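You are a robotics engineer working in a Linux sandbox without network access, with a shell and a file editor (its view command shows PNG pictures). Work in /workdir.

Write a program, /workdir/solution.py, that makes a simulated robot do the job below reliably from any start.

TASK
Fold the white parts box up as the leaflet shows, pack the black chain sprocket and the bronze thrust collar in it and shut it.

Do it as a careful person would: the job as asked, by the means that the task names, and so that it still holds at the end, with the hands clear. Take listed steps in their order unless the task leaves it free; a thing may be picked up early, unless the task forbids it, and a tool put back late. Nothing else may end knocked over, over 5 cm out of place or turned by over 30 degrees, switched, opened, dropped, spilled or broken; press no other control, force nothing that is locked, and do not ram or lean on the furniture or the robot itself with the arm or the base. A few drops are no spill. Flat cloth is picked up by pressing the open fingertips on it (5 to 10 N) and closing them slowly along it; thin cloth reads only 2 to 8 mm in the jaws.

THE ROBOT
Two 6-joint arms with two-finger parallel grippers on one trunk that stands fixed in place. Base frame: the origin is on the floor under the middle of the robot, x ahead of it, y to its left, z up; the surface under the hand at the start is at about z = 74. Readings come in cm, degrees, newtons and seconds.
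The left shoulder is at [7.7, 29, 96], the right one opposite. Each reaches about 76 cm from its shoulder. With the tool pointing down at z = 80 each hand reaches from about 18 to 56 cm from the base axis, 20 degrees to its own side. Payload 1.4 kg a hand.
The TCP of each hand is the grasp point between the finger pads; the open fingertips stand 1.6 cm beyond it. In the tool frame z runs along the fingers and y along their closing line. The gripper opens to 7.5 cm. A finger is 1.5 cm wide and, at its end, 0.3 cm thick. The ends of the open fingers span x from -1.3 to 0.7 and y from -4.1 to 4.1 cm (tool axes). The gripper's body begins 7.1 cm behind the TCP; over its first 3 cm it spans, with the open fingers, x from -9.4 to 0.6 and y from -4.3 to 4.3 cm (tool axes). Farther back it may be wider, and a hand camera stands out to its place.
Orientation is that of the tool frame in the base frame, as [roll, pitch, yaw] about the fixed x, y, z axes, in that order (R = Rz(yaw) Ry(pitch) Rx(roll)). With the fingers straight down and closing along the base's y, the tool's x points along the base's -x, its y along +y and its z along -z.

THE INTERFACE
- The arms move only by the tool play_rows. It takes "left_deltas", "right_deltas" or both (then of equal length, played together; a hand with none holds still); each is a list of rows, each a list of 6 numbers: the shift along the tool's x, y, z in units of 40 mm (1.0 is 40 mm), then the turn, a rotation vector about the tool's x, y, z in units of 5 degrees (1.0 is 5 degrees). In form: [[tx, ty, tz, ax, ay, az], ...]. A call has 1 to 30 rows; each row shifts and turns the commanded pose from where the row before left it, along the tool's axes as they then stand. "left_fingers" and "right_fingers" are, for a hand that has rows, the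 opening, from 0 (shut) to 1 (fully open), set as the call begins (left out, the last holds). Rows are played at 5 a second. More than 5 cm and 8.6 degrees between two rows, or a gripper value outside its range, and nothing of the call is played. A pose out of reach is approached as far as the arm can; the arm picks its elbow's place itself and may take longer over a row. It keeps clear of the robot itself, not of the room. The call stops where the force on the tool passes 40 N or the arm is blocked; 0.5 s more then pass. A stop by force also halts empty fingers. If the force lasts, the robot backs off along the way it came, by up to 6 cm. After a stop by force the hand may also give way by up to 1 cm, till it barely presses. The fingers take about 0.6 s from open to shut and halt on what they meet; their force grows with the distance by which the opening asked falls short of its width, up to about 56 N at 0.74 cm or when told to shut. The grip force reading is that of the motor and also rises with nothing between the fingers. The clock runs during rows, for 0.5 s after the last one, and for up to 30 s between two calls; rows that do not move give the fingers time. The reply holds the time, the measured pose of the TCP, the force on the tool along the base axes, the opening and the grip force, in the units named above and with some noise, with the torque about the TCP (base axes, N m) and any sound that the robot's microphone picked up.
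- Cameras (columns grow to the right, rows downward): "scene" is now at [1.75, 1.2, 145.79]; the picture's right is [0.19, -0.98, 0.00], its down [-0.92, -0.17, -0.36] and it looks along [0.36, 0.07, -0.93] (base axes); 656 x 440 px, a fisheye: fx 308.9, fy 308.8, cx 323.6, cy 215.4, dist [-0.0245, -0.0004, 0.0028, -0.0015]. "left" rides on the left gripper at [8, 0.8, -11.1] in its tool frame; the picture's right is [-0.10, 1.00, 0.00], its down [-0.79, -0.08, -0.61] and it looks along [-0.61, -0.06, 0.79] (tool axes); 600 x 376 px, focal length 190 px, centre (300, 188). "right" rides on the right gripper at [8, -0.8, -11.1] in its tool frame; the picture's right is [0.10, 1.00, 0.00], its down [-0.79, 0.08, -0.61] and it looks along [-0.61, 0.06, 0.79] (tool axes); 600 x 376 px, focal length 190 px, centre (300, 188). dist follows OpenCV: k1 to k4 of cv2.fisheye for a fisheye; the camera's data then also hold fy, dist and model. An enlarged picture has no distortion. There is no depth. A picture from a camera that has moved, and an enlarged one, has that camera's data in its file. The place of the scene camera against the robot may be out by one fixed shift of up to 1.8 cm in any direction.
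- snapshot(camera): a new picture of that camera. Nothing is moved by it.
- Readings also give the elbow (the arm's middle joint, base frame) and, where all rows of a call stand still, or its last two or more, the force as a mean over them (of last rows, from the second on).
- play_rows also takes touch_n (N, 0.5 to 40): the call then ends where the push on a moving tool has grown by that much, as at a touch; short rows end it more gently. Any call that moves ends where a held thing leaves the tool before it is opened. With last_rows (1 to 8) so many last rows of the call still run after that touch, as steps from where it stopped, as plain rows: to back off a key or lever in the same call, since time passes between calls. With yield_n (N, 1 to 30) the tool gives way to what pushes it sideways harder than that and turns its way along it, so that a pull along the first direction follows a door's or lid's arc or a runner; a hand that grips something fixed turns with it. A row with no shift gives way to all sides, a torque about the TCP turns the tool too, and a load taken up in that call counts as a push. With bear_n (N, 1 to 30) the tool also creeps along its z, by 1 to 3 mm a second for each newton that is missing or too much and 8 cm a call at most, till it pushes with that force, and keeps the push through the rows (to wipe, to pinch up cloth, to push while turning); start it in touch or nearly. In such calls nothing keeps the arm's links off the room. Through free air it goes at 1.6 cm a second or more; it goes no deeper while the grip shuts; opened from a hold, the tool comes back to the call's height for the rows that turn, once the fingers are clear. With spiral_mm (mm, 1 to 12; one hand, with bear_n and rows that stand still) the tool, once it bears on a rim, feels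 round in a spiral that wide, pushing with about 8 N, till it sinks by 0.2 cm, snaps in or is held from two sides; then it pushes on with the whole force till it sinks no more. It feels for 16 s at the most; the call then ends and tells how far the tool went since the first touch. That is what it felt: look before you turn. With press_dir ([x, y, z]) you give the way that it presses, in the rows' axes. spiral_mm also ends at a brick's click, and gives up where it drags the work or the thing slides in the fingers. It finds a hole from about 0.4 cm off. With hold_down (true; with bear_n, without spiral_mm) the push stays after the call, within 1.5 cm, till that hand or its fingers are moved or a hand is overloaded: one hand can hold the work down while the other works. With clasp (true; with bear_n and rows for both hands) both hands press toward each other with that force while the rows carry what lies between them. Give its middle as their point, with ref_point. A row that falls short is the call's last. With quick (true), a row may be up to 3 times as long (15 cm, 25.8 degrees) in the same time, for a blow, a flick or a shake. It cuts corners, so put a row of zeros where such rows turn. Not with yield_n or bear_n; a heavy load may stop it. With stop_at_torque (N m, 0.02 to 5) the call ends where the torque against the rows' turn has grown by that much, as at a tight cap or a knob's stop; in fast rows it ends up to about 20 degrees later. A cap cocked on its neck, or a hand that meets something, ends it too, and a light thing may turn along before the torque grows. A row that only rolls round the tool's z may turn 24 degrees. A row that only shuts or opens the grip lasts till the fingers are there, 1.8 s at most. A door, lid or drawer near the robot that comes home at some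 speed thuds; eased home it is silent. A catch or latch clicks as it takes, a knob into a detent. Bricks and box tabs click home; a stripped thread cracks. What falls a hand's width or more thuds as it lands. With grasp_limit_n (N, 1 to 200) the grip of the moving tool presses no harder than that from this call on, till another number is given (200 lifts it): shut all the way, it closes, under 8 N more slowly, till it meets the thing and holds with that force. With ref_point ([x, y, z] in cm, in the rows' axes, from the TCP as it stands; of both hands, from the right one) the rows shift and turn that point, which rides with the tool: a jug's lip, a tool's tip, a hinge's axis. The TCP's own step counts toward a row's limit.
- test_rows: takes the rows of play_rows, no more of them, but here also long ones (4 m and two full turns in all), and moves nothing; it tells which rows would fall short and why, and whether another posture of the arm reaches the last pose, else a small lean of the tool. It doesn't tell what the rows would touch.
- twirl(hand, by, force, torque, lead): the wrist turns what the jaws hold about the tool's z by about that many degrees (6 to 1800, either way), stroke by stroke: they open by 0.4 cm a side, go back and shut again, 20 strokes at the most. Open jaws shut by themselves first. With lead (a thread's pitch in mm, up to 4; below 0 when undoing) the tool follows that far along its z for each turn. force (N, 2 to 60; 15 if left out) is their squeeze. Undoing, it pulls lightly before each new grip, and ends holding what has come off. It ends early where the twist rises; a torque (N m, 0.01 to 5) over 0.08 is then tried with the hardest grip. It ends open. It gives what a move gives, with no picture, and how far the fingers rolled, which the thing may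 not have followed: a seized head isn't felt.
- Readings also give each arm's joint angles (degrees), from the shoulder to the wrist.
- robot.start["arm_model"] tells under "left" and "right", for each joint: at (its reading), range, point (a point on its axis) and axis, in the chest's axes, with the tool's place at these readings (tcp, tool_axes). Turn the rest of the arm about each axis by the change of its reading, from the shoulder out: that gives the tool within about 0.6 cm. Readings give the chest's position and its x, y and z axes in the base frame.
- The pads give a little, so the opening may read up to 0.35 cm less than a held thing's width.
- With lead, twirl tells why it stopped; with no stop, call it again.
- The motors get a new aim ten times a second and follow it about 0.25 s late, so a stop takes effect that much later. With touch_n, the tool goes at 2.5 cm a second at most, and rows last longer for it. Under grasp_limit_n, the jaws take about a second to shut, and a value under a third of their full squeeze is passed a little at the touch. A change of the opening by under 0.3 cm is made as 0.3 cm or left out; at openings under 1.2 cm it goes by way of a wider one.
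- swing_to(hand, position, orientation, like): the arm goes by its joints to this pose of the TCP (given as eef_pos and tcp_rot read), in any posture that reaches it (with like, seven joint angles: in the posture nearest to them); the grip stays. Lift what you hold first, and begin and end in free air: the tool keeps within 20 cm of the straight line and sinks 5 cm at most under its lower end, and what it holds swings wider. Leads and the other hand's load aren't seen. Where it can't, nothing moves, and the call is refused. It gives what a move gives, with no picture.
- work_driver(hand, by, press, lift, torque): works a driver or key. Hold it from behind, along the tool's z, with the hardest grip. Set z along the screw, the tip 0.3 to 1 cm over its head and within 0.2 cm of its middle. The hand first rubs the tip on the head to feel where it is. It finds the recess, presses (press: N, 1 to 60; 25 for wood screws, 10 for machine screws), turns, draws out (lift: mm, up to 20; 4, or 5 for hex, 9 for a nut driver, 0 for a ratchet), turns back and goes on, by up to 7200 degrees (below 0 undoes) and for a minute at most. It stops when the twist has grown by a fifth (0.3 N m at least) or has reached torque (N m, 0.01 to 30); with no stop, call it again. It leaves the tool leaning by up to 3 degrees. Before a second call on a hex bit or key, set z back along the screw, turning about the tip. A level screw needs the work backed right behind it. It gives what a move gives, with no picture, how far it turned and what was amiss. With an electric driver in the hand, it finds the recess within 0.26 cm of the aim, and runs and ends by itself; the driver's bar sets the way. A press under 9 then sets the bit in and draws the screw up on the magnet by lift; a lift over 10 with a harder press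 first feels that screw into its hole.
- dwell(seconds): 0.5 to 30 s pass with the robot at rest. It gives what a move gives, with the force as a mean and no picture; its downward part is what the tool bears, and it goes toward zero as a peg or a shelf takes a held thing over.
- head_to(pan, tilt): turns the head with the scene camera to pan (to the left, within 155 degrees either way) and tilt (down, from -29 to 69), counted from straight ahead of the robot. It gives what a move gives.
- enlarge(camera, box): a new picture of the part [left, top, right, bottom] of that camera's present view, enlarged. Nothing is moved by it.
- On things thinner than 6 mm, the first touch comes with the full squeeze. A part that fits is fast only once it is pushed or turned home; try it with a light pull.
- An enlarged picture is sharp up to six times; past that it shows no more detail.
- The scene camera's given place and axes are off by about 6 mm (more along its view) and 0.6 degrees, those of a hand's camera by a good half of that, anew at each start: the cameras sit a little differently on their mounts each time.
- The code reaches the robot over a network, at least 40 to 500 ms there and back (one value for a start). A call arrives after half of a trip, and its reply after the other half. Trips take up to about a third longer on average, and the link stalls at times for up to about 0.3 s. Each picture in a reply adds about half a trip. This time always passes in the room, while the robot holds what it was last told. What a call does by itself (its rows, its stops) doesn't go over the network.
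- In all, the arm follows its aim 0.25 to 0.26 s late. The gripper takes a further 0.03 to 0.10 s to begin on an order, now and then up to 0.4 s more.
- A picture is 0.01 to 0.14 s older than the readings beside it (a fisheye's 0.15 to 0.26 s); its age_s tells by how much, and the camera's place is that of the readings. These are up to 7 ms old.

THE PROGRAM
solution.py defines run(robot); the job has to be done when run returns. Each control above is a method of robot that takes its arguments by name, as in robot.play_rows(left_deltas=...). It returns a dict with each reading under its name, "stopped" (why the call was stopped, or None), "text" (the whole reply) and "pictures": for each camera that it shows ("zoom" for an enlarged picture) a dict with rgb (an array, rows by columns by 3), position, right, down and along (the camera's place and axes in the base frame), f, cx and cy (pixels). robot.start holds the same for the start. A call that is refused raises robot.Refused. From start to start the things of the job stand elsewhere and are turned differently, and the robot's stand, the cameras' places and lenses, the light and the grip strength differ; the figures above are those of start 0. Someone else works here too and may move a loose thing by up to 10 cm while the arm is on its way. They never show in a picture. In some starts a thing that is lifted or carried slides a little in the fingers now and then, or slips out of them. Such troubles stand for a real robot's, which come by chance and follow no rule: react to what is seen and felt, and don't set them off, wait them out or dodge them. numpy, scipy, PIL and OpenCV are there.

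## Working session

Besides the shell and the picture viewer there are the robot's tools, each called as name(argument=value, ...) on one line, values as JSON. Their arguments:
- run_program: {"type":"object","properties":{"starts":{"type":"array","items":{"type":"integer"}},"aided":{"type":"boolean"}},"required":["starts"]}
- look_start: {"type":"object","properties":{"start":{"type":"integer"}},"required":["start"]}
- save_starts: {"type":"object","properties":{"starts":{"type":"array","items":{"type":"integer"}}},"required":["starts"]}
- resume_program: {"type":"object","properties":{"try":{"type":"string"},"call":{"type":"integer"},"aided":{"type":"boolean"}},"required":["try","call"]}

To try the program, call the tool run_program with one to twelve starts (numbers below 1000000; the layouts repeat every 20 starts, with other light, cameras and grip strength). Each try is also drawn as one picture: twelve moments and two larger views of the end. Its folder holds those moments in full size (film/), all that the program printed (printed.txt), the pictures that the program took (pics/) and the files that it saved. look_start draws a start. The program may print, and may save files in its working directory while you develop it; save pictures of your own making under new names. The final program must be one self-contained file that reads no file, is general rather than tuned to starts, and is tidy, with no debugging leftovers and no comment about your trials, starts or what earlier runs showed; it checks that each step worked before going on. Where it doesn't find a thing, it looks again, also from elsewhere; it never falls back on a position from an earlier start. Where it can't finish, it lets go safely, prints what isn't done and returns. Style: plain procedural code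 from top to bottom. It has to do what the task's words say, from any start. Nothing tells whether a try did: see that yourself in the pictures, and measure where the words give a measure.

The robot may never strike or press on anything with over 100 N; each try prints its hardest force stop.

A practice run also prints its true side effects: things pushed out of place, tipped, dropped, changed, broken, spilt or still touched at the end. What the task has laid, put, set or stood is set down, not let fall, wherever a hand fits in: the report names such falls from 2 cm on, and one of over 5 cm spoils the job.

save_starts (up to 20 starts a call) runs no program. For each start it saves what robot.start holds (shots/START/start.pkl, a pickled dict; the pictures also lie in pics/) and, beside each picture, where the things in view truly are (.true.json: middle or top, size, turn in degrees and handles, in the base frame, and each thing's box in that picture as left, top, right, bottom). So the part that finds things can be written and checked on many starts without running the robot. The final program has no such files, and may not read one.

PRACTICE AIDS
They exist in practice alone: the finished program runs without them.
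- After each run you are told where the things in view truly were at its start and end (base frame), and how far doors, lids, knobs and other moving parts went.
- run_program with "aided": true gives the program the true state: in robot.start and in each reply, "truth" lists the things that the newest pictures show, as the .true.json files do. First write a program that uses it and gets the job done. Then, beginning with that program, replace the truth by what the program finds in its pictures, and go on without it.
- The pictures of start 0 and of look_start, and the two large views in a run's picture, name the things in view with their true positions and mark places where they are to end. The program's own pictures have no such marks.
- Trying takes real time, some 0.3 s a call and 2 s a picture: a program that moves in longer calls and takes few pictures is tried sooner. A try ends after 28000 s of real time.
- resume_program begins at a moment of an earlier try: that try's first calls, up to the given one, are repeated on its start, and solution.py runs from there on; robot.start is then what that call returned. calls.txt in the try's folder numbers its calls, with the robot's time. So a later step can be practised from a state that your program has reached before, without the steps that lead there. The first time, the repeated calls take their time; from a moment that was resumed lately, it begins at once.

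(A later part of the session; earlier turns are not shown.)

View /workdir/runs/002_start1/pics/003_zoom.png

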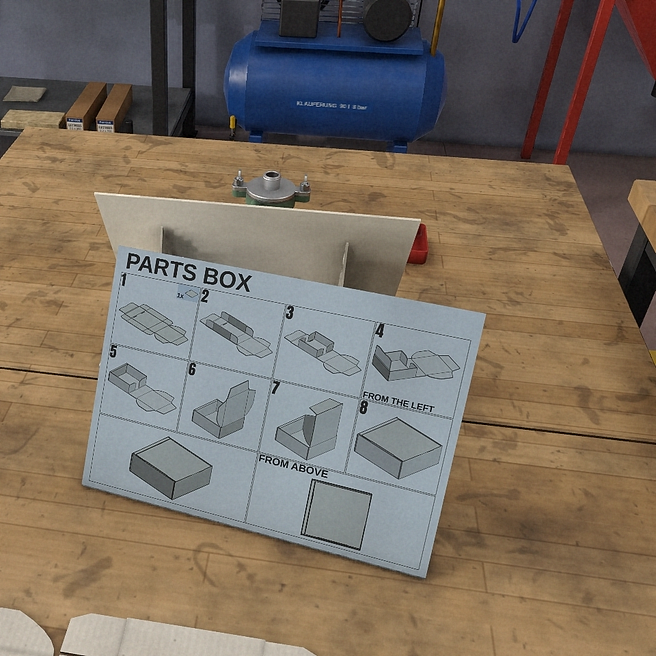

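View /workdir/runs/002_start1/film.png

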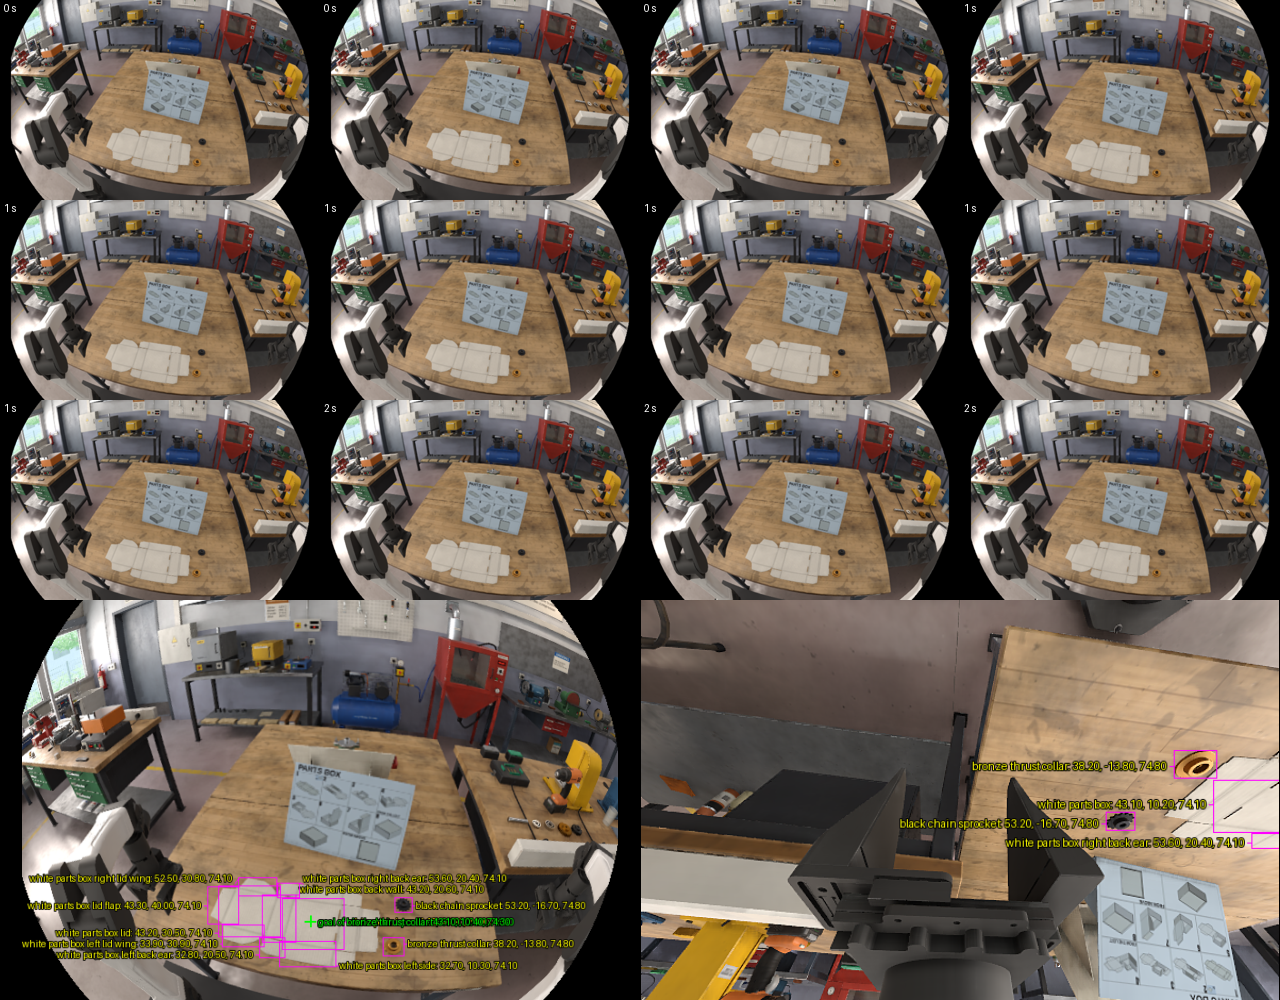

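```bash
cd /workdir; cat > solution.py <<'E'
import numpy as np
def run(robot):
    r = robot.head_to(pan=10, tilt=38)
    for b in ([298,185,368,255],[356,195,426,265],[290,220,360,290],[350,225,420,295]):
        r = robot.enlarge(camera='scene', box=b)
    r = robot.head_to(pan=14, tilt=62)
    r = robot.snapshot(camera='scene')
    r = robot.enlarge(camera='scene', box=[200,130,460,300])
    r = robot.enlarge(camera='scene', box=[220,160,330,270])
    r = robot.enlarge(camera='scene', box=[310,170,420,280])
    r = robot.enlarge(camera='scene', box=[410,170,520,280])
E
```

```text
(no output)
```

run_program(starts=[1], aided=true)

```text
start 1: the program ran to its end; ended at 5 s after 11 calls; force stops 0; side effects: none; picture: runs/003_start1/film.png
truly, at the start (base frame, cm): white parts box middle [43.1, 10.2, 74.1], turned 0.0 degrees; black chain sprocket middle [53.2, -16.7, 74.8], turned -79.0 degrees; white parts box inside top [43.1, 10.4, 74.3], turned 0.0 degrees; bronze thrust collar middle [38.2, -13.8, 74.8], turned 54.0 degrees; white parts box left lid wing middle [33.9, 30.9, 74.1], turned to 0.0 degrees (shut 90.0, open 0.0); white parts box lid flap middle [43.3, 40.0, 74.1], turned to 0.0 degrees (shut 90.0, open 0.0); white parts box lid middle [43.2, 30.5, 74.1], turned to 0.0 degrees (shut 90.0, open 0.0); white parts box left back ear middle [32.8, 20.5, 74.1], turned to 0.0 degrees (shut 90.0, open 0.0); white parts box back wall middle [43.2, 20.6, 74.1], turned to -0.0 degrees (shut 90.0, open 0.0); white parts box right lid wing middle [52.5, 30.8, 74.1], turned to 0.0 degrees (shut 90.0, open 0.0); white parts box left side middle [32.7, 10.3, 74.1], turned to -0.0 degrees (shut 90.0, open 0.0); white parts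 box right back ear middle [53.6, 20.4, 74.1], turned to 0.0 degrees (shut 90.0, open 0.0)
truly, at the end (base frame, cm): white parts box middle [43.1, 10.2, 74.1], turned 0.0 degrees; black chain sprocket middle [53.2, -16.7, 74.8], turned -79.0 degrees; white parts box inside top [43.1, 10.4, 74.3], turned 0.0 degrees; bronze thrust collar middle [38.2, -13.8, 74.8], turned 54.0 degrees; white parts box left lid wing middle [33.9, 30.9, 74.1], turned to 0.0 degrees (shut 90.0, open 0.0); white parts box lid flap middle [43.3, 40.0, 74.1], turned to 0.0 degrees (shut 90.0, open 0.0); white parts box lid middle [43.2, 30.5, 74.1], turned to 0.0 degrees (shut 90.0, open 0.0); white parts box left back ear middle [32.8, 20.5, 74.1], turned to 0.0 degrees (shut 90.0, open 0.0); white parts box back wall middle [43.2, 20.6, 74.1], turned to -0.0 degrees (shut 90.0, open 0.0); white parts box right lid wing middle [52.5, 30.8, 74.1], turned to 0.0 degrees (shut 90.0, open 0.0); white parts box left side middle [32.7, 10.3, 74.1], turned to -0.0 degrees (shut 90.0, open 0.0); white parts box right back ear middle [53.6, 20.4, 74.1], turned to 0.0 degrees (shut 90.0, open 0.0)
truly, parts that move: white parts box left lid wing turns from 90 (shut) to 0 (open) degrees: 0 at the start, 0 to 0 on the way, 0 at the end; white parts box lid flap turns from 90 (shut) to 0 (open) degrees: 0 at the start, 0 to 0 on the way, 0 at the end; white parts box lid turns from 90 (shut) to 0 (open) degrees: 0 at the start, 0 to 0 on the way, 0 at the end; white parts box left back ear turns from 90 (shut) to 0 (open) degrees: 0 at the start, 0 to 0 on the way, 0 at the end; white parts box back wall turns from 90 (shut) to 0 (open) degrees: -0 at the start, -0 to -0 on the way, -0 at the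 end; white parts box right lid wing turns from 90 (shut) to 0 (open) degrees: 0 at the start, 0 to 0 on the way, 0 at the end; white parts box left side turns from 90 (shut) to 0 (open) degrees: -0 at the start, -0 to -0 on the way, -0 at the end; white parts box right back ear turns from 90 (shut) to 0 (open) degrees: 0 at the start, 0 to 0 on the way, 0 at the end
```

```bash
cd /workdir; ls runs/003_start1/pics; python3 -c "
import cv2,numpy as np
p='runs/003_start1/pics/'
a=[cv2.imread(p+f'{i:03d}_zoom.png') for i in (2,3,4,5)]
print([x.shape for x in a])
cv2.imwrite('tmp/a.png',np.vstack([np.hstack(a[:2]),np.hstack(a[2:])]))
"
```

```text
000_left.json
000_left.png
000_right.json
000_right.png
000_scene.json
000_scene.png
002_zoom.json
002_zoom.png
003_zoom.json
003_zoom.png
004_zoom.json
004_zoom.png
005_zoom.json
005_zoom.png
007_scene.json
007_scene.png
008_zoom.json
008_zoom.png
009_zoom.json
009_zoom.png
010_zoom.json
010_zoom.png
011_zoom.json
011_zoom.png
[(656, 656, 3), (656, 656, 3), (656, 656, 3), (656, 656, 3)]
```

View /workdir/tmp/a.png

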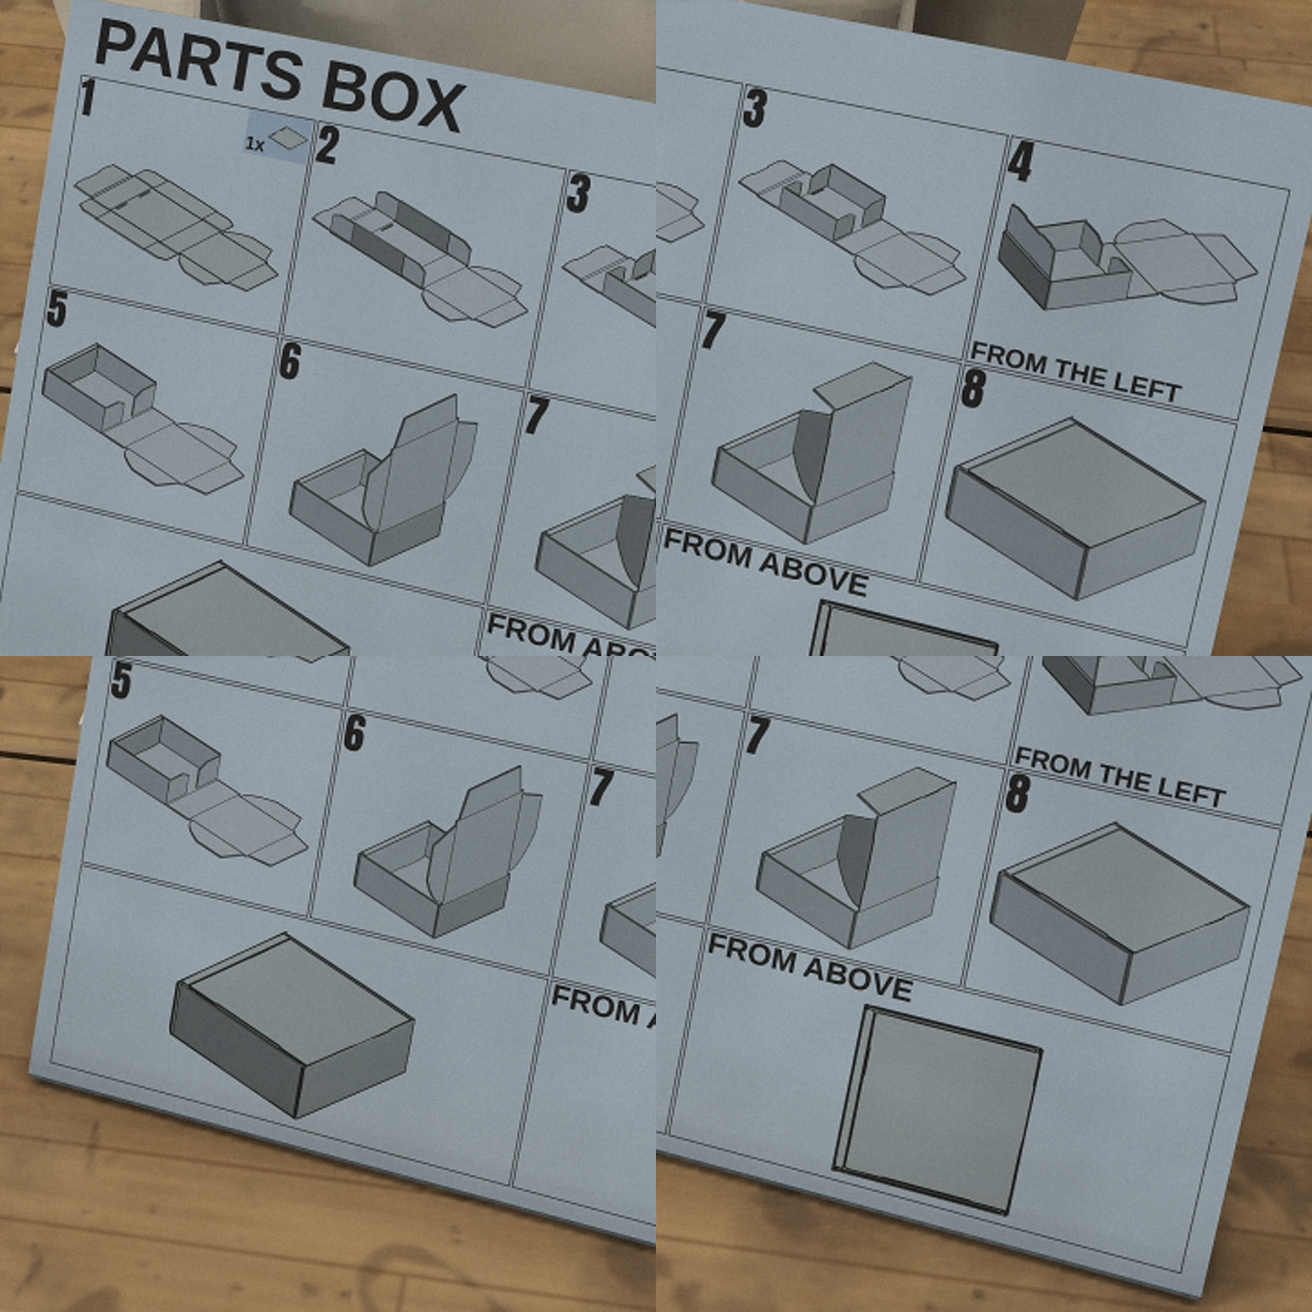

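View /workdir/runs/003_start1/pics/008_zoom.png

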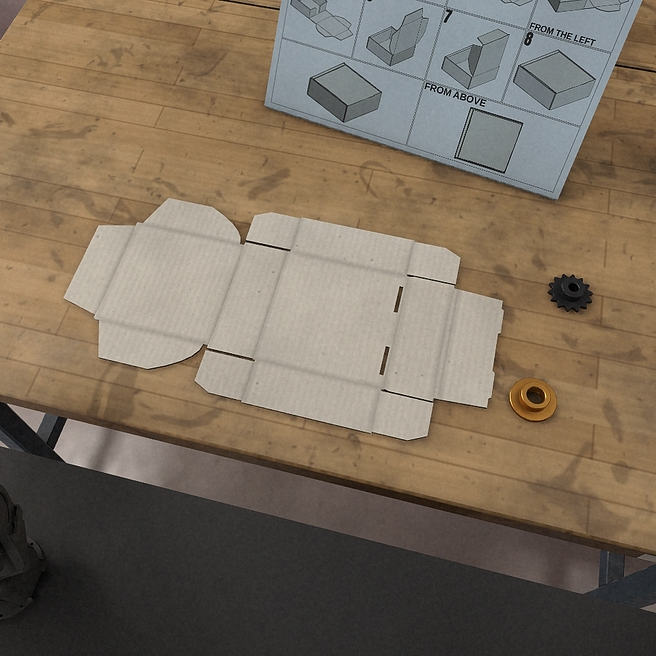

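```bash
cd /workdir; cat > tmp/rect.py <<'E'
import cv2,numpy as np,json
def load(p):
    c=json.load(open(p+'.json')); c['rgb']=cv2.imread(p+'.png')[:,:,::-1]; return c
def proj(c,P):
    P=np.asarray(P,float); d=P-np.array(c['position'])
    x=d@np.array(c['right']);y=d@np.array(c['down']);z=d@np.array(c['along'])
    if c.get('model')=='fisheye':
        r=np.hypot(x,y); th=np.arctan2(r,z); k=c['dist']
        td=th*(1+k[0]*th**2+k[1]*th**4+k[2]*th**6+k[3]*th**8); s=td/np.maximum(r,1e-9)
        return np.stack([c['f']*x*s+c['cx'],c['fy']*y*s+c['cy']],-1)
    return np.stack([c['f']*x/z+c['cx'],c['f']*y/z+c['cy']],-1)
def rect(c,cen,yaw,ur,vr,s,z=74.3):
    # image: columns = -v (box y), rows = -u (box x)
    u=np.arange(ur[1],ur[0],-1/s);v=np.arange(vr[1],vr[0],-1/s)
    U,V=np.meshgrid(u,v,indexing='ij');a=np.radians(yaw)
    P=np.stack([cen[0]+U*np.cos(a)-V*np.sin(a),cen[1]+U*np.sin(a)+V*np.cos(a),0*U+z],-1)
    q=proj(c,P).astype(np.float32)
    return cv2.remap(np.ascontiguousarray(c['rgb']),q[...,0],q[...,1],cv2.INTER_CUBIC)
E
python3 -c "
import sys;sys.path.insert(0,'tmp')
from rect import *
c=load('runs/003_start1/pics/008_zoom');print({k:v for k,v in c.items() if k!='rgb'})
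s=25
im=rect(c,(43.1,10.2),0,(-16,16),(-24,36),s)[:,:,::-1].copy()
for v in range(-20,36,5):
    x=int((36-v)*s);cv2.line(im,(x,0),(x,20),(0,0,255));cv2.putText(im,str(v),(x,35),0,.5,(0,0,255))
for u in range(-15,16,5):
    y=int((16-u)*s);cv2.line(im,(0,y),(20,y),(0,0,255));cv2.putText(im,str(u),(22,y),0,.5,(0,0,255))
cv2.imwrite('tmp/a.png',im)
"
python3 -c "
import json,numpy as np,collections
D=collections.defaultdict(list)
for i in range(20):
    T={}
    for c in ['scene','left','right']:
        for t in json.load(open(f'shots/{i}/pics/000_{c}.true.json'))['things']: T[t['name']]=t
    b=T['white parts box'];a=np.radians(b['yaw']);R=np.array([[np.cos(a),np.sin(a)],[-np.sin(a),np.cos(a)]])
    for n,t in T.items():
        if 'pivot' in t:
            f=lambda p:R@(np.array(p[:2])-b['centre'][:2])
            D[n].append(np.r_[f(t['centre']),f(t['pivot']),f(t.get('handles',[t['centre']])[0])])
for n,v in D.items(): print(n,len(v),np.round(np.median(v,0),2),np.round(np.std(v,0).max(),2))
"
```

```text
{'position': [2.72, 1.83, 146.61], 'right': [0.2429, -0.97, 0.0], 'down': [-0.8572, -0.2147, -0.4681], 'along': [0.4541, 0.1137, -0.8837], 'f': 706.9, 'cx': 309.4, 'cy': 328.8, 'age_s': 0.204}
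white parts box left side 20 [-10.41  -0.02  -7.65   0.   -10.41  -0.02] 0.07
white parts box inner wall 18 [ -0.04 -16.58  -0.03 -13.84  -0.04 -18.48] 0.1
white parts box left front ear 18 [-10.41 -10.25 -10.51  -7.35  -9.35 -12.51] 0.08
white parts box wall top 19 [-1.000e-02 -1.351e+01 -3.000e-02 -1.319e+01 -1.000e-02 -1.351e+01] 0.08
white parts box left back ear 20 [-10.4   10.3  -10.48   7.34  -9.3   12.52] 0.08
white parts box front wall 19 [  0.   -10.42   0.    -7.65   0.   -10.42] 0.06
white parts box back wall 20 [0.000e+00 1.041e+01 1.000e-02 7.650e+00 0.000e+00 1.041e+01] 0.06
white parts box right side 19 [10.41 -0.02  7.65 -0.03 10.41 -0.02] 0.06
white parts box right front ear 17 [ 10.4  -10.3   10.45  -7.35   9.96 -12.53] 0.08
white parts box left lid wing 16 [ -9.29  20.64  -7.19  20.35 -11.07  21.98] 0.09
white parts box right back ear 20 [10.4  10.24 10.49  7.3  10.   12.51] 0.07
white parts box lid 20 [1.000e-02 2.031e+01 0.000e+00 1.314e+01 1.000e-02 2.031e+01] 0.1
white parts box lid flap 2 [-2.000e-02  2.980e+01 -0.000e+00  2.749e+01 -4.000e-02  3.142e+01] 0.24
white parts box right lid wing 8 [ 9.36 20.6   7.25 20.29 11.17 21.92] 0.14
```

View /workdir/tmp/a.png

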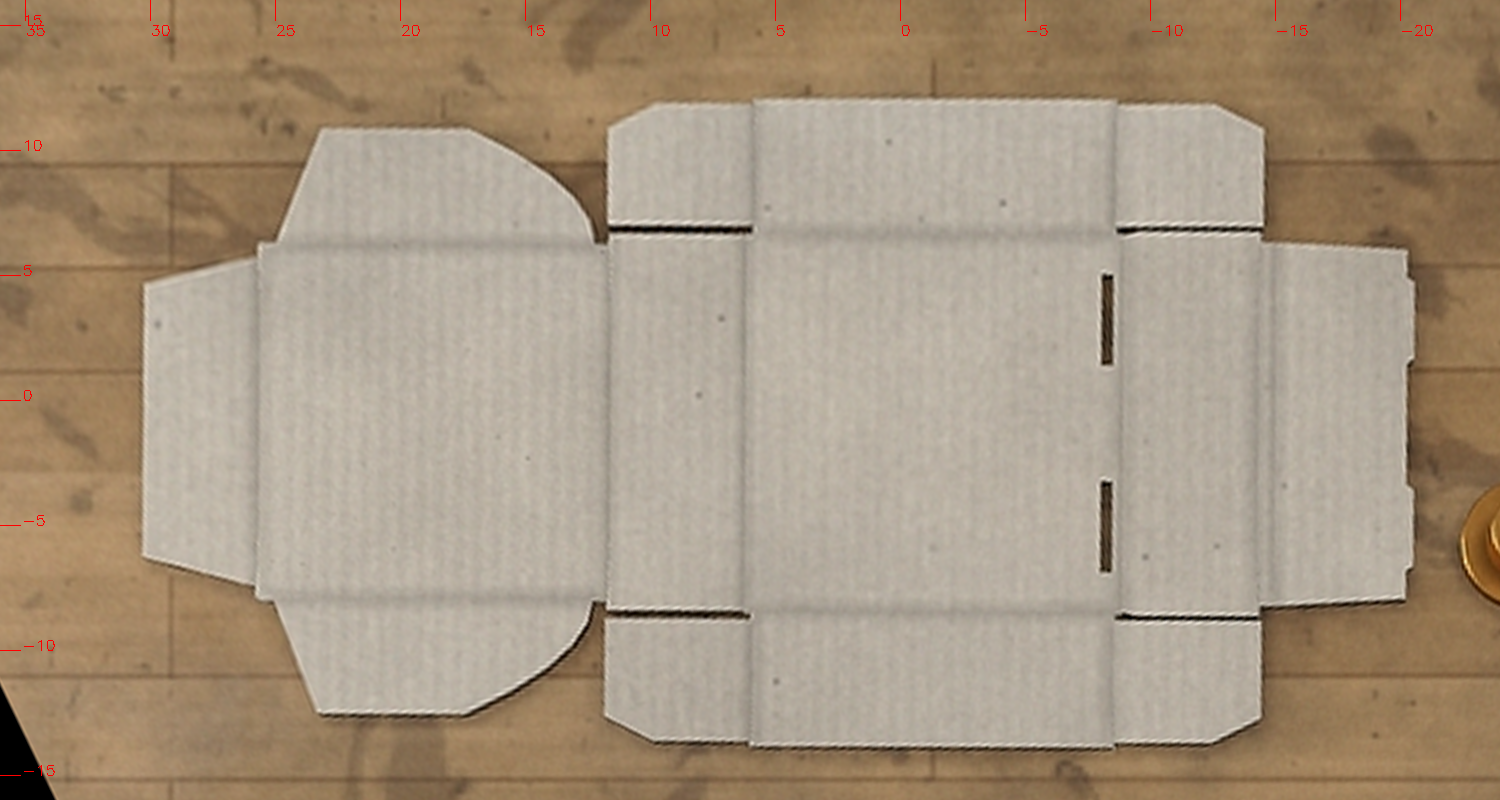

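```bash
cd /workdir; python3 -c "import mujoco" ; python3 -c "import matplotlib" ; python3 -c "import cv2,scipy,numpy;print(cv2.__version__,scipy.__version__,numpy.__version__)"; which gcc g++ cc
cat > solution.py <<'E'
import numpy as np, time
from scipy.spatial.transform import Rotation as Ro
def pose(r,h): return np.array(r[h+'_eef_pos']), Ro.from_euler('xyz',r[h+'_tcp_rot'],degrees=True).as_matrix()
def show(r,h,tag): print(tag, r['time_s'], r[h+'_eef_pos'], r[h+'_tcp_rot'], r[h+'_force'], r[h+'_joint angles'], r['stopped'], list(r['pictures']))
def run(robot):
    r=robot.head_to(pan=0,tilt=55)
    show(r,'right','s')
    for k in range(3):
        r=robot.play_rows(right_deltas=[[0]*6]*2); show(r,'right','zero')
    print(r['text'])
    for k in range(3):
        r=robot.play_rows(right_deltas=[[0,1,0,0,0,0]]*2); show(r,'right','y+8')
    for k in range(4):
        r=robot.play_rows(right_deltas=[[0,0,-0.05,0,0,0]]); show(r,'right','up .2')
    for k in range(4):
        r=robot.play_rows(right_deltas=[[0,0,0.05,0,0,0]]); show(r,'right','down .2')
    r=robot.play_rows(right_deltas=[[0]*6]*2); show(r,'right','zero')
    print(robot.test_rows(right_deltas=[[-3,0,0,0,0,0]]*4))
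    # gripper views
    R=np.array([[0,0,1],[1,0,0],[0,1,0]],float).T  # x up, y forward, z left
    r=robot.swing_to(hand='right',position=[38,0,105],orientation=Ro.from_matrix(R).as_euler('xyz',degrees=True).tolist()); show(r,'right','swing')
    print(r['text'])
    r=robot.head_to(pan=-5,tilt=50)
    r=robot.snapshot(camera='scene')
    r=robot.enlarge(camera='scene',box=[250,120,450,320])
    r=robot.play_rows(right_deltas=[[0,0,0,0,0,1.6]]*5); show(r,'right','roll')
    r=robot.enlarge(camera='scene',box=[250,120,450,320])
    r=robot.play_rows(right_deltas=[[0,0,0,0,0,-1.6]]*11,right_fingers=0); show(r,'right','roll')
    r=robot.enlarge(camera='scene',box=[250,120,450,320])
E
```

```text
4.12.0 1.16.1 2.3.5Traceback (most recent call last):
  File "<string>", line 1, in <module>
    import matplotlib
ModuleNotFoundError: No module named 'matplotlib'
which: no gcc in (/usr/local/sbin:/usr/local/bin:/usr/sbin:/usr/bin:/sbin:/bin)
which: no g++ in (/usr/local/sbin:/usr/local/bin:/usr/sbin:/usr/bin:/sbin:/bin)
which: no cc in (/usr/local/sbin:/usr/local/bin:/usr/sbin:/usr/bin:/sbin:/bin)
```

run_program(starts=[1])

```text
start 1: the program crashed; ended at 16 s after 18 calls; force stops 0; side effects: none; picture: runs/004_start1/film.png
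truly, at the start (base frame, cm): white parts box middle [43.1, 10.2, 74.1], turned 0.0 degrees; black chain sprocket middle [53.2, -16.7, 74.8], turned -79.0 degrees; white parts box inside top [43.1, 10.4, 74.3], turned 0.0 degrees; bronze thrust collar middle [38.2, -13.8, 74.8], turned 54.0 degrees; white parts box left lid wing middle [33.9, 30.9, 74.1], turned to 0.0 degrees (shut 90.0, open 0.0); white parts box lid flap middle [43.3, 40.0, 74.1], turned to 0.0 degrees (shut 90.0, open 0.0); white parts box lid middle [43.2, 30.5, 74.1], turned to 0.0 degrees (shut 90.0, open 0.0); white parts box left back ear middle [32.8, 20.5, 74.1], turned to 0.0 degrees (shut 90.0, open 0.0); white parts box back wall middle [43.2, 20.6, 74.1], turned to -0.0 degrees (shut 90.0, open 0.0); white parts box right lid wing middle [52.5, 30.8, 74.1], turned to 0.0 degrees (shut 90.0, open 0.0); white parts box left side middle [32.7, 10.3, 74.1], turned to -0.0 degrees (shut 90.0, open 0.0); white parts box right back ear middle [53.6, 20.4, 74.1], turned to 0.0 degrees (shut 90.0, open 0.0)
truly, at the end (base frame, cm): white parts box middle [43.1, 10.2, 74.1], turned 0.0 degrees; black chain sprocket middle [53.2, -16.7, 74.8], turned -79.0 degrees; white parts box inside top [43.1, 10.4, 74.3], turned 0.0 degrees; bronze thrust collar middle [38.2, -13.8, 74.8], turned 54.0 degrees; white parts box left lid wing middle [33.9, 30.9, 74.1], turned to 0.0 degrees (shut 90.0, open 0.0); white parts box lid flap middle [43.3, 40.0, 74.1], turned to 0.0 degrees (shut 90.0, open 0.0); white parts box inner wall middle [43.1, -6.4, 74.1], turned to -0.0 degrees (shut 90.0, open 0.0); white parts box lid middle [43.2, 30.5, 74.1], turned to 0.0 degrees (shut 90.0, open 0.0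); white parts box wall top middle [43.1, -3.3, 74.1], turned to -0.0 degrees (shut 90.0, open 0.0); white parts box left front ear middle [32.7, 0.0, 74.1], turned to -0.0 degrees (shut 90.0, open 0.0); white parts box left back ear middle [32.8, 20.5, 74.1], turned to 0.0 degrees (shut 90.0, open 0.0); white parts box front wall middle [43.1, -0.2, 74.1], turned to -0.0 degrees (shut 90.0, open 0.0); white parts box back wall middle [43.2, 20.6, 74.1], turned to -0.0 degrees (shut 90.0, open 0.0); white parts box right lid wing middle [52.5, 30.8, 74.1], turned to 0.0 degrees (shut 90.0, open 0.0); white parts box right front ear middle [53.5, -0.1, 74.1], turned to -0.0 degrees (shut 90.0, open 0.0); white parts box left side middle [32.7, 10.3, 74.1], turned to -0.0 degrees (shut 90.0, open 0.0)
truly, parts that move: white parts box left lid wing turns from 90 (shut) to 0 (open) degrees: 0 at the start, 0 to 0 on the way, 0 at the end; white parts box lid flap turns from 90 (shut) to 0 (open) degrees: 0 at the start, 0 to 0 on the way, 0 at the end; white parts box lid turns from 90 (shut) to 0 (open) degrees: 0 at the start, 0 to 0 on the way, 0 at the end; white parts box left back ear turns from 90 (shut) to 0 (open) degrees: 0 at the start, 0 to 0 on the way, 0 at the end; white parts box back wall turns from 90 (shut) to 0 (open) degrees: -0 at the start, -0 to -0 on the way, -0 at the end; white parts box right lid wing turns from 90 (shut) to 0 (open) degrees: 0 at the start, 0 to 0 on the way, 0 at the end; white parts box left side turns from 90 (shut) to 0 (open) degrees: -0 at the start, -0 to -0 on the way, -0 at the end; white parts box right back ear turns from 90 (shut) to 0 (open) degrees: 0 at the start, 0 to 0 on the way, 0 at the end
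0.0, 1.0] [-11.0, 11.4, 0.0, 99.7, 69.6, 90.2, -12.2] None []
y+8 7.6 [32.95, -28.31, 94.49] [-179.6, -0.8, -178.7] [4.7, -0.8, 1.5] [3.4, 10.4, 0.0, 101.4, 69.0, 90.4, 2.2] None []
up .2 8.4 [32.94, -28.18, 94.47] [-179.6, -0.8, 179.9] [2.2, 0.2, 0.5] [3.5, 10.4, 0.0, 101.4, 69.1, 90.4, 3.6] None []
up .2 9.3 [32.94, -28.23, 94.48] [-179.5, -0.8, 179.8] [1.5, 0.1, -1.1] [3.4, 10.4, 0.0, 101.4, 69.1, 90.4, 3.6] None []
up .2 10.2 [32.92, -28.27, 94.52] [-179.5, -0.8, 179.8] [1.8, 0.3, -0.9] [3.4, 10.4, 0.0, 101.4, 69.1, 90.4, 3.6] None []
up .2 11.0 [32.93, -28.28, 94.55] [-179.5, -0.8, 179.7] [-0.3, 0.4, -2.1] [3.3, 10.3, 0.0, 101.3, 69.2, 90.4, 3.6] None []
down .2 11.8 [32.95, -28.28, 94.55] [-179.5, -0.7, 179.7] [1.4, -0.2, -1.4] [3.3, 10.3, 0.0, 101.3, 69.1, 90.4, 3.6] None []
down .2 12.7 [32.96, -28.28, 94.56] [-179.5, -0.7, 179.7] [2.5, 0.8, -1.2] [3.3, 10.3, 0.0, 101.3, 69.1, 90.4, 3.6] None []
down .2 13.6 [33.0, -28.28, 94.55] [-179.5, -0.7, 179.7] [2.0, 1.4, -0.3] [3.3, 10.3, 0.0, 101.3, 69.1, 90.4, 3.6] None []
down .2 14.4 [33.0, -28.29, 94.55] [-179.5, -0.7, 179.7] [1.9, 0.8, -0.1] [3.3, 10.3, 0.0, 101.3, 69.1, 90.4, 3.6] None []
zero 15.4 [33.0, -28.3, 94.55] [-179.5, -0.6, 179.7] [1.6, 1.0, -0.4] [3.3, 10.3, 0.0, 101.3, 69.1, 90.4, 3.6] None []
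{'stopped': None, 'text': 'right hand would fall short: row 2, 3, 4 (row 2: joint 4 at its end (1 is at the shoulder); short by 9.0 cm and 0.0 degrees; no clear posture reaches the last pose from here)', 'right hand would fall short': 'row 2, 3, 4 (row 2: joint 4 at its end (1 is at the shoulder); short by 9.0 cm and 0.0 degrees; no clear posture reaches the last pose from here)', 'pictures': {}}
<frozen runpy>:88: UserWarning: Gimbal lock detected. Setting third angle to zero since it is not possible to uniquely determine all angles.
Traceback (most recent call last):
  File "solution.py", line 21, in run
    r=robot.swing_to(hand='right',position=[38,0,105],orientation=Ro.from_matrix(R).as_euler('xyz',degrees=True).tolist()); show(r,'right','swing')
Refused: it found no way there; nothing moved
```

```bash
cd /workdir; head -30 runs/004_start1/printed.txt | cut -c1-200; python3 -c "import mujoco;print(mujoco.__version__)"; python3 -c "
import pkgutil;print([m.name for m in pkgutil.iter_modules() if 'site-packages' in str(getattr(m.module_finder,'path',''))])"
```

```text
s 1.3 [32.95, -52.6, 95.37] [-178.7, 1.2, 179.1] [0.4, 0.2, 0.6] [-35.7, 24.1, 0.0, 81.1, 73.1, 90.4, -34.7] None []
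zero 2.4 [32.95, -52.6, 95.38] [-178.7, 1.2, 179.1] [0.3, -0.1, 0.1] [-35.7, 24.1, 0.0, 81.1, 73.1, 90.4, -34.7] None []
zero 3.4 [32.95, -52.6, 95.38] [-178.7, 1.2, 179.1] [0.9, 0.1, 0.5] [-35.7, 24.1, 0.0, 81.1, 73.1, 90.4, -34.7] None []
zero 4.5 [32.95, -52.6, 95.38] [-178.7, 1.2, 179.1] [-0.3, -0.5, -0.4] [-35.7, 24.1, 0.0, 81.1, 73.1, 90.4, -34.7] None []
time_s: 4.5
left_eef_pos: [25.92, 46.04, 97.33]
left_tcp_rot: [-179.4, -1.7, -179.3]
left_force: [0.6, 0.3, 0.1]
left_mean force: [0.18, 0.01, -0.14]
left_moment: [-0.02, -0.01, 0.01]
left_opening: 7.5
left_gripper_force: 0.1
left_joint angles: [-33.3, 5.8, 0.0, 100.3, 75.6, 90.4, -32.5]
left_elbow: [9.89, 32.61, 122.29]
right_eef_pos: [32.95, -52.6, 95.38]
right_tcp_rot: [-178.7, 1.2, 179.1]
right_force: [-0.3, -0.5, -0.4]
right_mean force: [-0.05, 0.21, -0.07]
right_moment: [-0.02, 0.02, 0.0]
right_opening: 7.5
right_gripper_force: 0.0
right_joint angles: [-35.7, 24.1, 0.0, 81.1, 73.1, 90.4, -34.7]
right_elbow: [16.39, -37.51, 120.09]
right joints allow a turn about the tool's z of: [160.0, -80.0]
chest position: [-0.01, 0.01, 96.0]
chest axes: [[1.0, 0.0, 0.0], [0.0, 1.0, 0.0], [0.0, 0.0, 1.0]]
head pan, tilt: [0.0, 55.0]
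y+8 5.5 [33.03, -44.51, 95.04] [180.0, -0.7, -179.0] [4.0, -2.6, 1.7] [-24.6, 17.0, 0.0, 91.8, 71.9, 90.3, -25.5] None []
y+8 6.5 [32.91, -36.25, 94.66] [-180.0, -0.8, -178.8] [4.9, 0.0, 1.0] [-11.0, 11.4, 0.0, 99.7, 69.6, 90.2, -12.2] None []
y+8 7.6 [32.95, -28.31, 94.49] [-179.6, -0.8, -178.7] [4.7, -0.8, 1.5] [3.4, 10.4, 0.0, 101.4, 69.0, 90.4, 2.2] None []
3.10.0
['OpenGL', 'PIL', 'absl', 'etils', 'fsspec', 'glfw', 'importlib_resources', 'mujoco', 'numpy', 'scipy', 'typing_extensions', 'zipp']
```

```bash
cd /workdir; mkdir -p dev; cat > dev/k0.py <<'E'
import numpy as np, pickle, time
from scipy.spatial.transform import Rotation as Ro
np.set_printoptions(precision=2, suppress=True, linewidth=200)
JI=[0,1,3,4,5,6]
def rv(v): return Ro.from_rotvec(v).as_matrix()
def logR(R): return Ro.from_matrix(R).as_rotvec()
def mkarm(start,h):
    m=start['arm_model'][h]; ch=np.array(start['chest position'])
    return dict(q0=np.radians(np.array(m['at'])[JI]),rng=np.radians(np.array(m['range'])[JI]),
      pt=np.array(m['point'])[JI]+ch,ax=np.array([a/np.linalg.norm(a) for a in np.array(m['axis'])[JI]]),
      p=np.array(m['tcp'])+ch,R=Ro.from_matrix(np.array(m['tool_axes']).T).as_matrix())
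def fk(A,q):
    R=np.eye(3);t=np.zeros(3);ax=[];pt=[]
    for i in range(6):
        ax.append(R@A['ax'][i]);pt.append(R@A['pt'][i]+t)
        Q=rv(A['ax'][i]*(q[i]-A['q0'][i])); t=t+R@(A['pt'][i]-Q@A['pt'][i]); R=R@Q
    p=R@A['p']+t; ax=np.array(ax);pt=np.array(pt)
    return p,R@A['R'],np.vstack([np.cross(ax,p-pt).T,ax.T])
def ik(A,p,R,q):
    q=q.copy()
    for _ in range(50):
        p1,R1,J=fk(A,q); e=np.r_[p-p1,logR(R@R1.T)*20]; J=J.copy();J[3:]*=20
        if np.abs(e).max()<1e-4: break
        d=np.linalg.solve(J.T@J+0.05*np.eye(6),J.T@e); d*=min(1,0.4/np.abs(d).max())
        q=np.clip(q+d,A['rng'][:,0],A['rng'][:,1])
    return q,np.linalg.norm(e)
def pose(r,h): return np.array(r[h+'_eef_pos']), Ro.from_euler('xyz',r[h+'_tcp_rot'],degrees=True).as_matrix()
def qof(r,h): return np.radians(np.array(r[h+'_joint angles'])[JI])
def eul(R): return Ro.from_matrix(R).as_euler('xyz',degrees=True).tolist()
def rows(p0,R0,P):
    out=[]
    for p,R in P:
        out.append(np.r_[R0.T@(p-p0)/4,np.degrees(logR(R0.T@R))/5].tolist()); p0,R0=p,R
    return out
E
cat dev/k0.py > solution.py; cat >> solution.py <<'E'
def run(robot):
    L=[]
    rng=np.random.default_rng(0)
    A={h:mkarm(robot.start,h) for h in ('left','right')}
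    D=np.diag([-1.,1,-1])
    C={};Q={}
    for h,y in (('left',25),('right',-25)):
        p=np.array([36,y,92.]); r=robot.swing_to(hand=h,position=p.tolist(),orientation=eul(D)); C[h]=(p,D)
        Q[h]=ik(A[h],p,D,qof(r,h))[0]
    Q0={h:Q[h].copy() for h in Q}
    def log(r,tag): L.append((tag,{h:Q[h].copy() for h in Q},dict(C),{k:v for k,v in r.items() if k not in('pictures','text')}))
    log(r,'swing')
    def go(Qn,n,tag,still=0):
        kw={}
        for h in Q:
            P=[fk(A[h],Q[h]+(Qn[h]-Q[h])*(k+1)/n)[:2] for k in range(n)]
            P+=[P[-1]]*still
            kw[h+'_deltas']=rows(*C[h],P); C[h]=P[-1]; Q[h]=Qn[h]
        r=robot.play_rows(**kw); log(r,tag); return r
    for k in range(16):
        go({h:Q0[h]+np.radians(rng.uniform(-1,1,6)*[10,8,8,15,15,25]) for h in Q},8,'rand')
        r=robot.play_rows(left_deltas=[[0]*6]*3,right_deltas=[[0]*6]*3); log(r,'still')
    go(Q0,8,'home')
    for sgn in (1,-1,1):
        for k in range(10):
            go({h:Q[h]+sgn*np.radians([.4,.4,.4,.8,.8,.8]) for h in Q},1,'step',2)
    pickle.dump((robot.start['arm_model'],robot.start['chest position'],L),open('log.pkl','wb'))
    r=robot.head_to(pan=-10,tilt=45)
    R=rv([np.radians(60),0,0])@D
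    r=robot.swing_to(hand='right',position=[42,-8,98],orientation=eul(R))
    r=robot.snapshot(camera='scene')
    r=robot.enlarge(camera='scene',box=[260,170,440,350])
    r=robot.play_rows(right_deltas=[[0,0,0,0,0,1.6]]*4,right_fingers=0)
    r=robot.enlarge(camera='scene',box=[260,170,440,350])
E
```

```text
(no output)
```

run_program(starts=[1], aided=true)

```text
start 1: the program ran to its end; ended at 104 s after 71 calls; force stops 0; side effects: none; picture: runs/005_start1/film.png
truly, at the start (base frame, cm): white parts box middle [43.1, 10.2, 74.1], turned 0.0 degrees; black chain sprocket middle [53.2, -16.7, 74.8], turned -79.0 degrees; white parts box inside top [43.1, 10.4, 74.3], turned 0.0 degrees; bronze thrust collar middle [38.2, -13.8, 74.8], turned 54.0 degrees; white parts box left lid wing middle [33.9, 30.9, 74.1], turned to 0.0 degrees (shut 90.0, open 0.0); white parts box lid flap middle [43.3, 40.0, 74.1], turned to 0.0 degrees (shut 90.0, open 0.0); white parts box lid middle [43.2, 30.5, 74.1], turned to 0.0 degrees (shut 90.0, open 0.0); white parts box left back ear middle [32.8, 20.5, 74.1], turned to 0.0 degrees (shut 90.0, open 0.0); white parts box back wall middle [43.2, 20.6, 74.1], turned to -0.0 degrees (shut 90.0, open 0.0); white parts box right lid wing middle [52.5, 30.8, 74.1], turned to 0.0 degrees (shut 90.0, open 0.0); white parts box left side middle [32.7, 10.3, 74.1], turned to -0.0 degrees (shut 90.0, open 0.0); white parts box right back ear middle [53.6, 20.4, 74.1], turned to 0.0 degrees (shut 90.0, open 0.0)
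truly, at the end (base frame, cm): white parts box middle [43.1, 10.2, 74.1], turned 0.0 degrees; black chain sprocket middle [53.2, -16.7, 74.8], turned -79.0 degrees; white parts box inside top [43.1, 10.4, 74.3], turned 0.0 degrees; bronze thrust collar middle [38.2, -13.8, 74.8], turned 54.0 degrees; white parts box left back ear middle [32.8, 20.5, 74.1], turned to 0.0 degrees (shut 90.0, open 0.0); white parts box left lid wing middle [33.9, 30.9, 74.1], turned to 0.0 degrees (shut 90.0, open 0.0); white parts box lid middle [43.2, 30.5, 74.1], turned to 0.0 degrees (shut 90.0, open 0.0); white parts box back wall middle [43.2, 20.6, 74.1], turned to -0.0 degrees (shut 90.0, open 0.0); white parts box left side middle [32.7, 10.3, 74.1], turned to -0.0 degrees (shut 90.0, open 0.0); white parts box lid flap middle [43.3, 40.0, 74.1], turned to 0.0 degrees (shut 90.0, open 0.0); white parts box inner wall middle [43.1, -6.4, 74.1], turned to -0.0 degrees (shut 90.0, open 0.0); white parts box wall top middle [43.1, -3.3, 74.1], turned to -0.0 degrees (shut 90.0, open 0.0); white parts box front wall middle [43.1, -0.2, 74.1], turned to -0.0 degrees (shut 90.0, open 0.0); white parts box right lid wing middle [52.5, 30.8, 74.1], turned to 0.0 degrees (shut 90.0, open 0.0); white parts box left front ear middle [32.7, 0.0, 74.1], turned to -0.0 degrees (shut 90.0, open 0.0); white parts box right back ear middle [53.6, 20.4, 74.1], turned to 0.0 degrees (shut 90.0, open 0.0)
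truly, parts that move: white parts box left lid wing turns from 90 (shut) to 0 (open) degrees: 0 at the start, 0 to 0 on the way, 0 at the end; white parts box lid flap turns from 90 (shut) to 0 (open) degrees: 0 at the start, 0 to 0 on the way, 0 at the end; white parts box lid turns from 90 (shut) to 0 (open) degrees: 0 at the start, 0 to 0 on the way, 0 at the end; white parts box left back ear turns from 90 (shut) to 0 (open) degrees: 0 at the start, 0 to 0 on the way, 0 at the end; white parts box back wall turns from 90 (shut) to 0 (open) degrees: -0 at the start, -0 to -0 on the way, -0 at the end; white parts box right lid wing turns from 90 (shut) to 0 (open) degrees: 0 at the start, 0 to 0 on the way, 0 at the end; white parts box left side turns from 90 (shut) to 0 (open) degrees: -0 at the start, -0 to -0 on the way, -0 at the end; white parts box right back ear turns from 90 (shut) to 0 (open) degrees: 0 at the start, 0 to 0 on the way, 0 at the end
```

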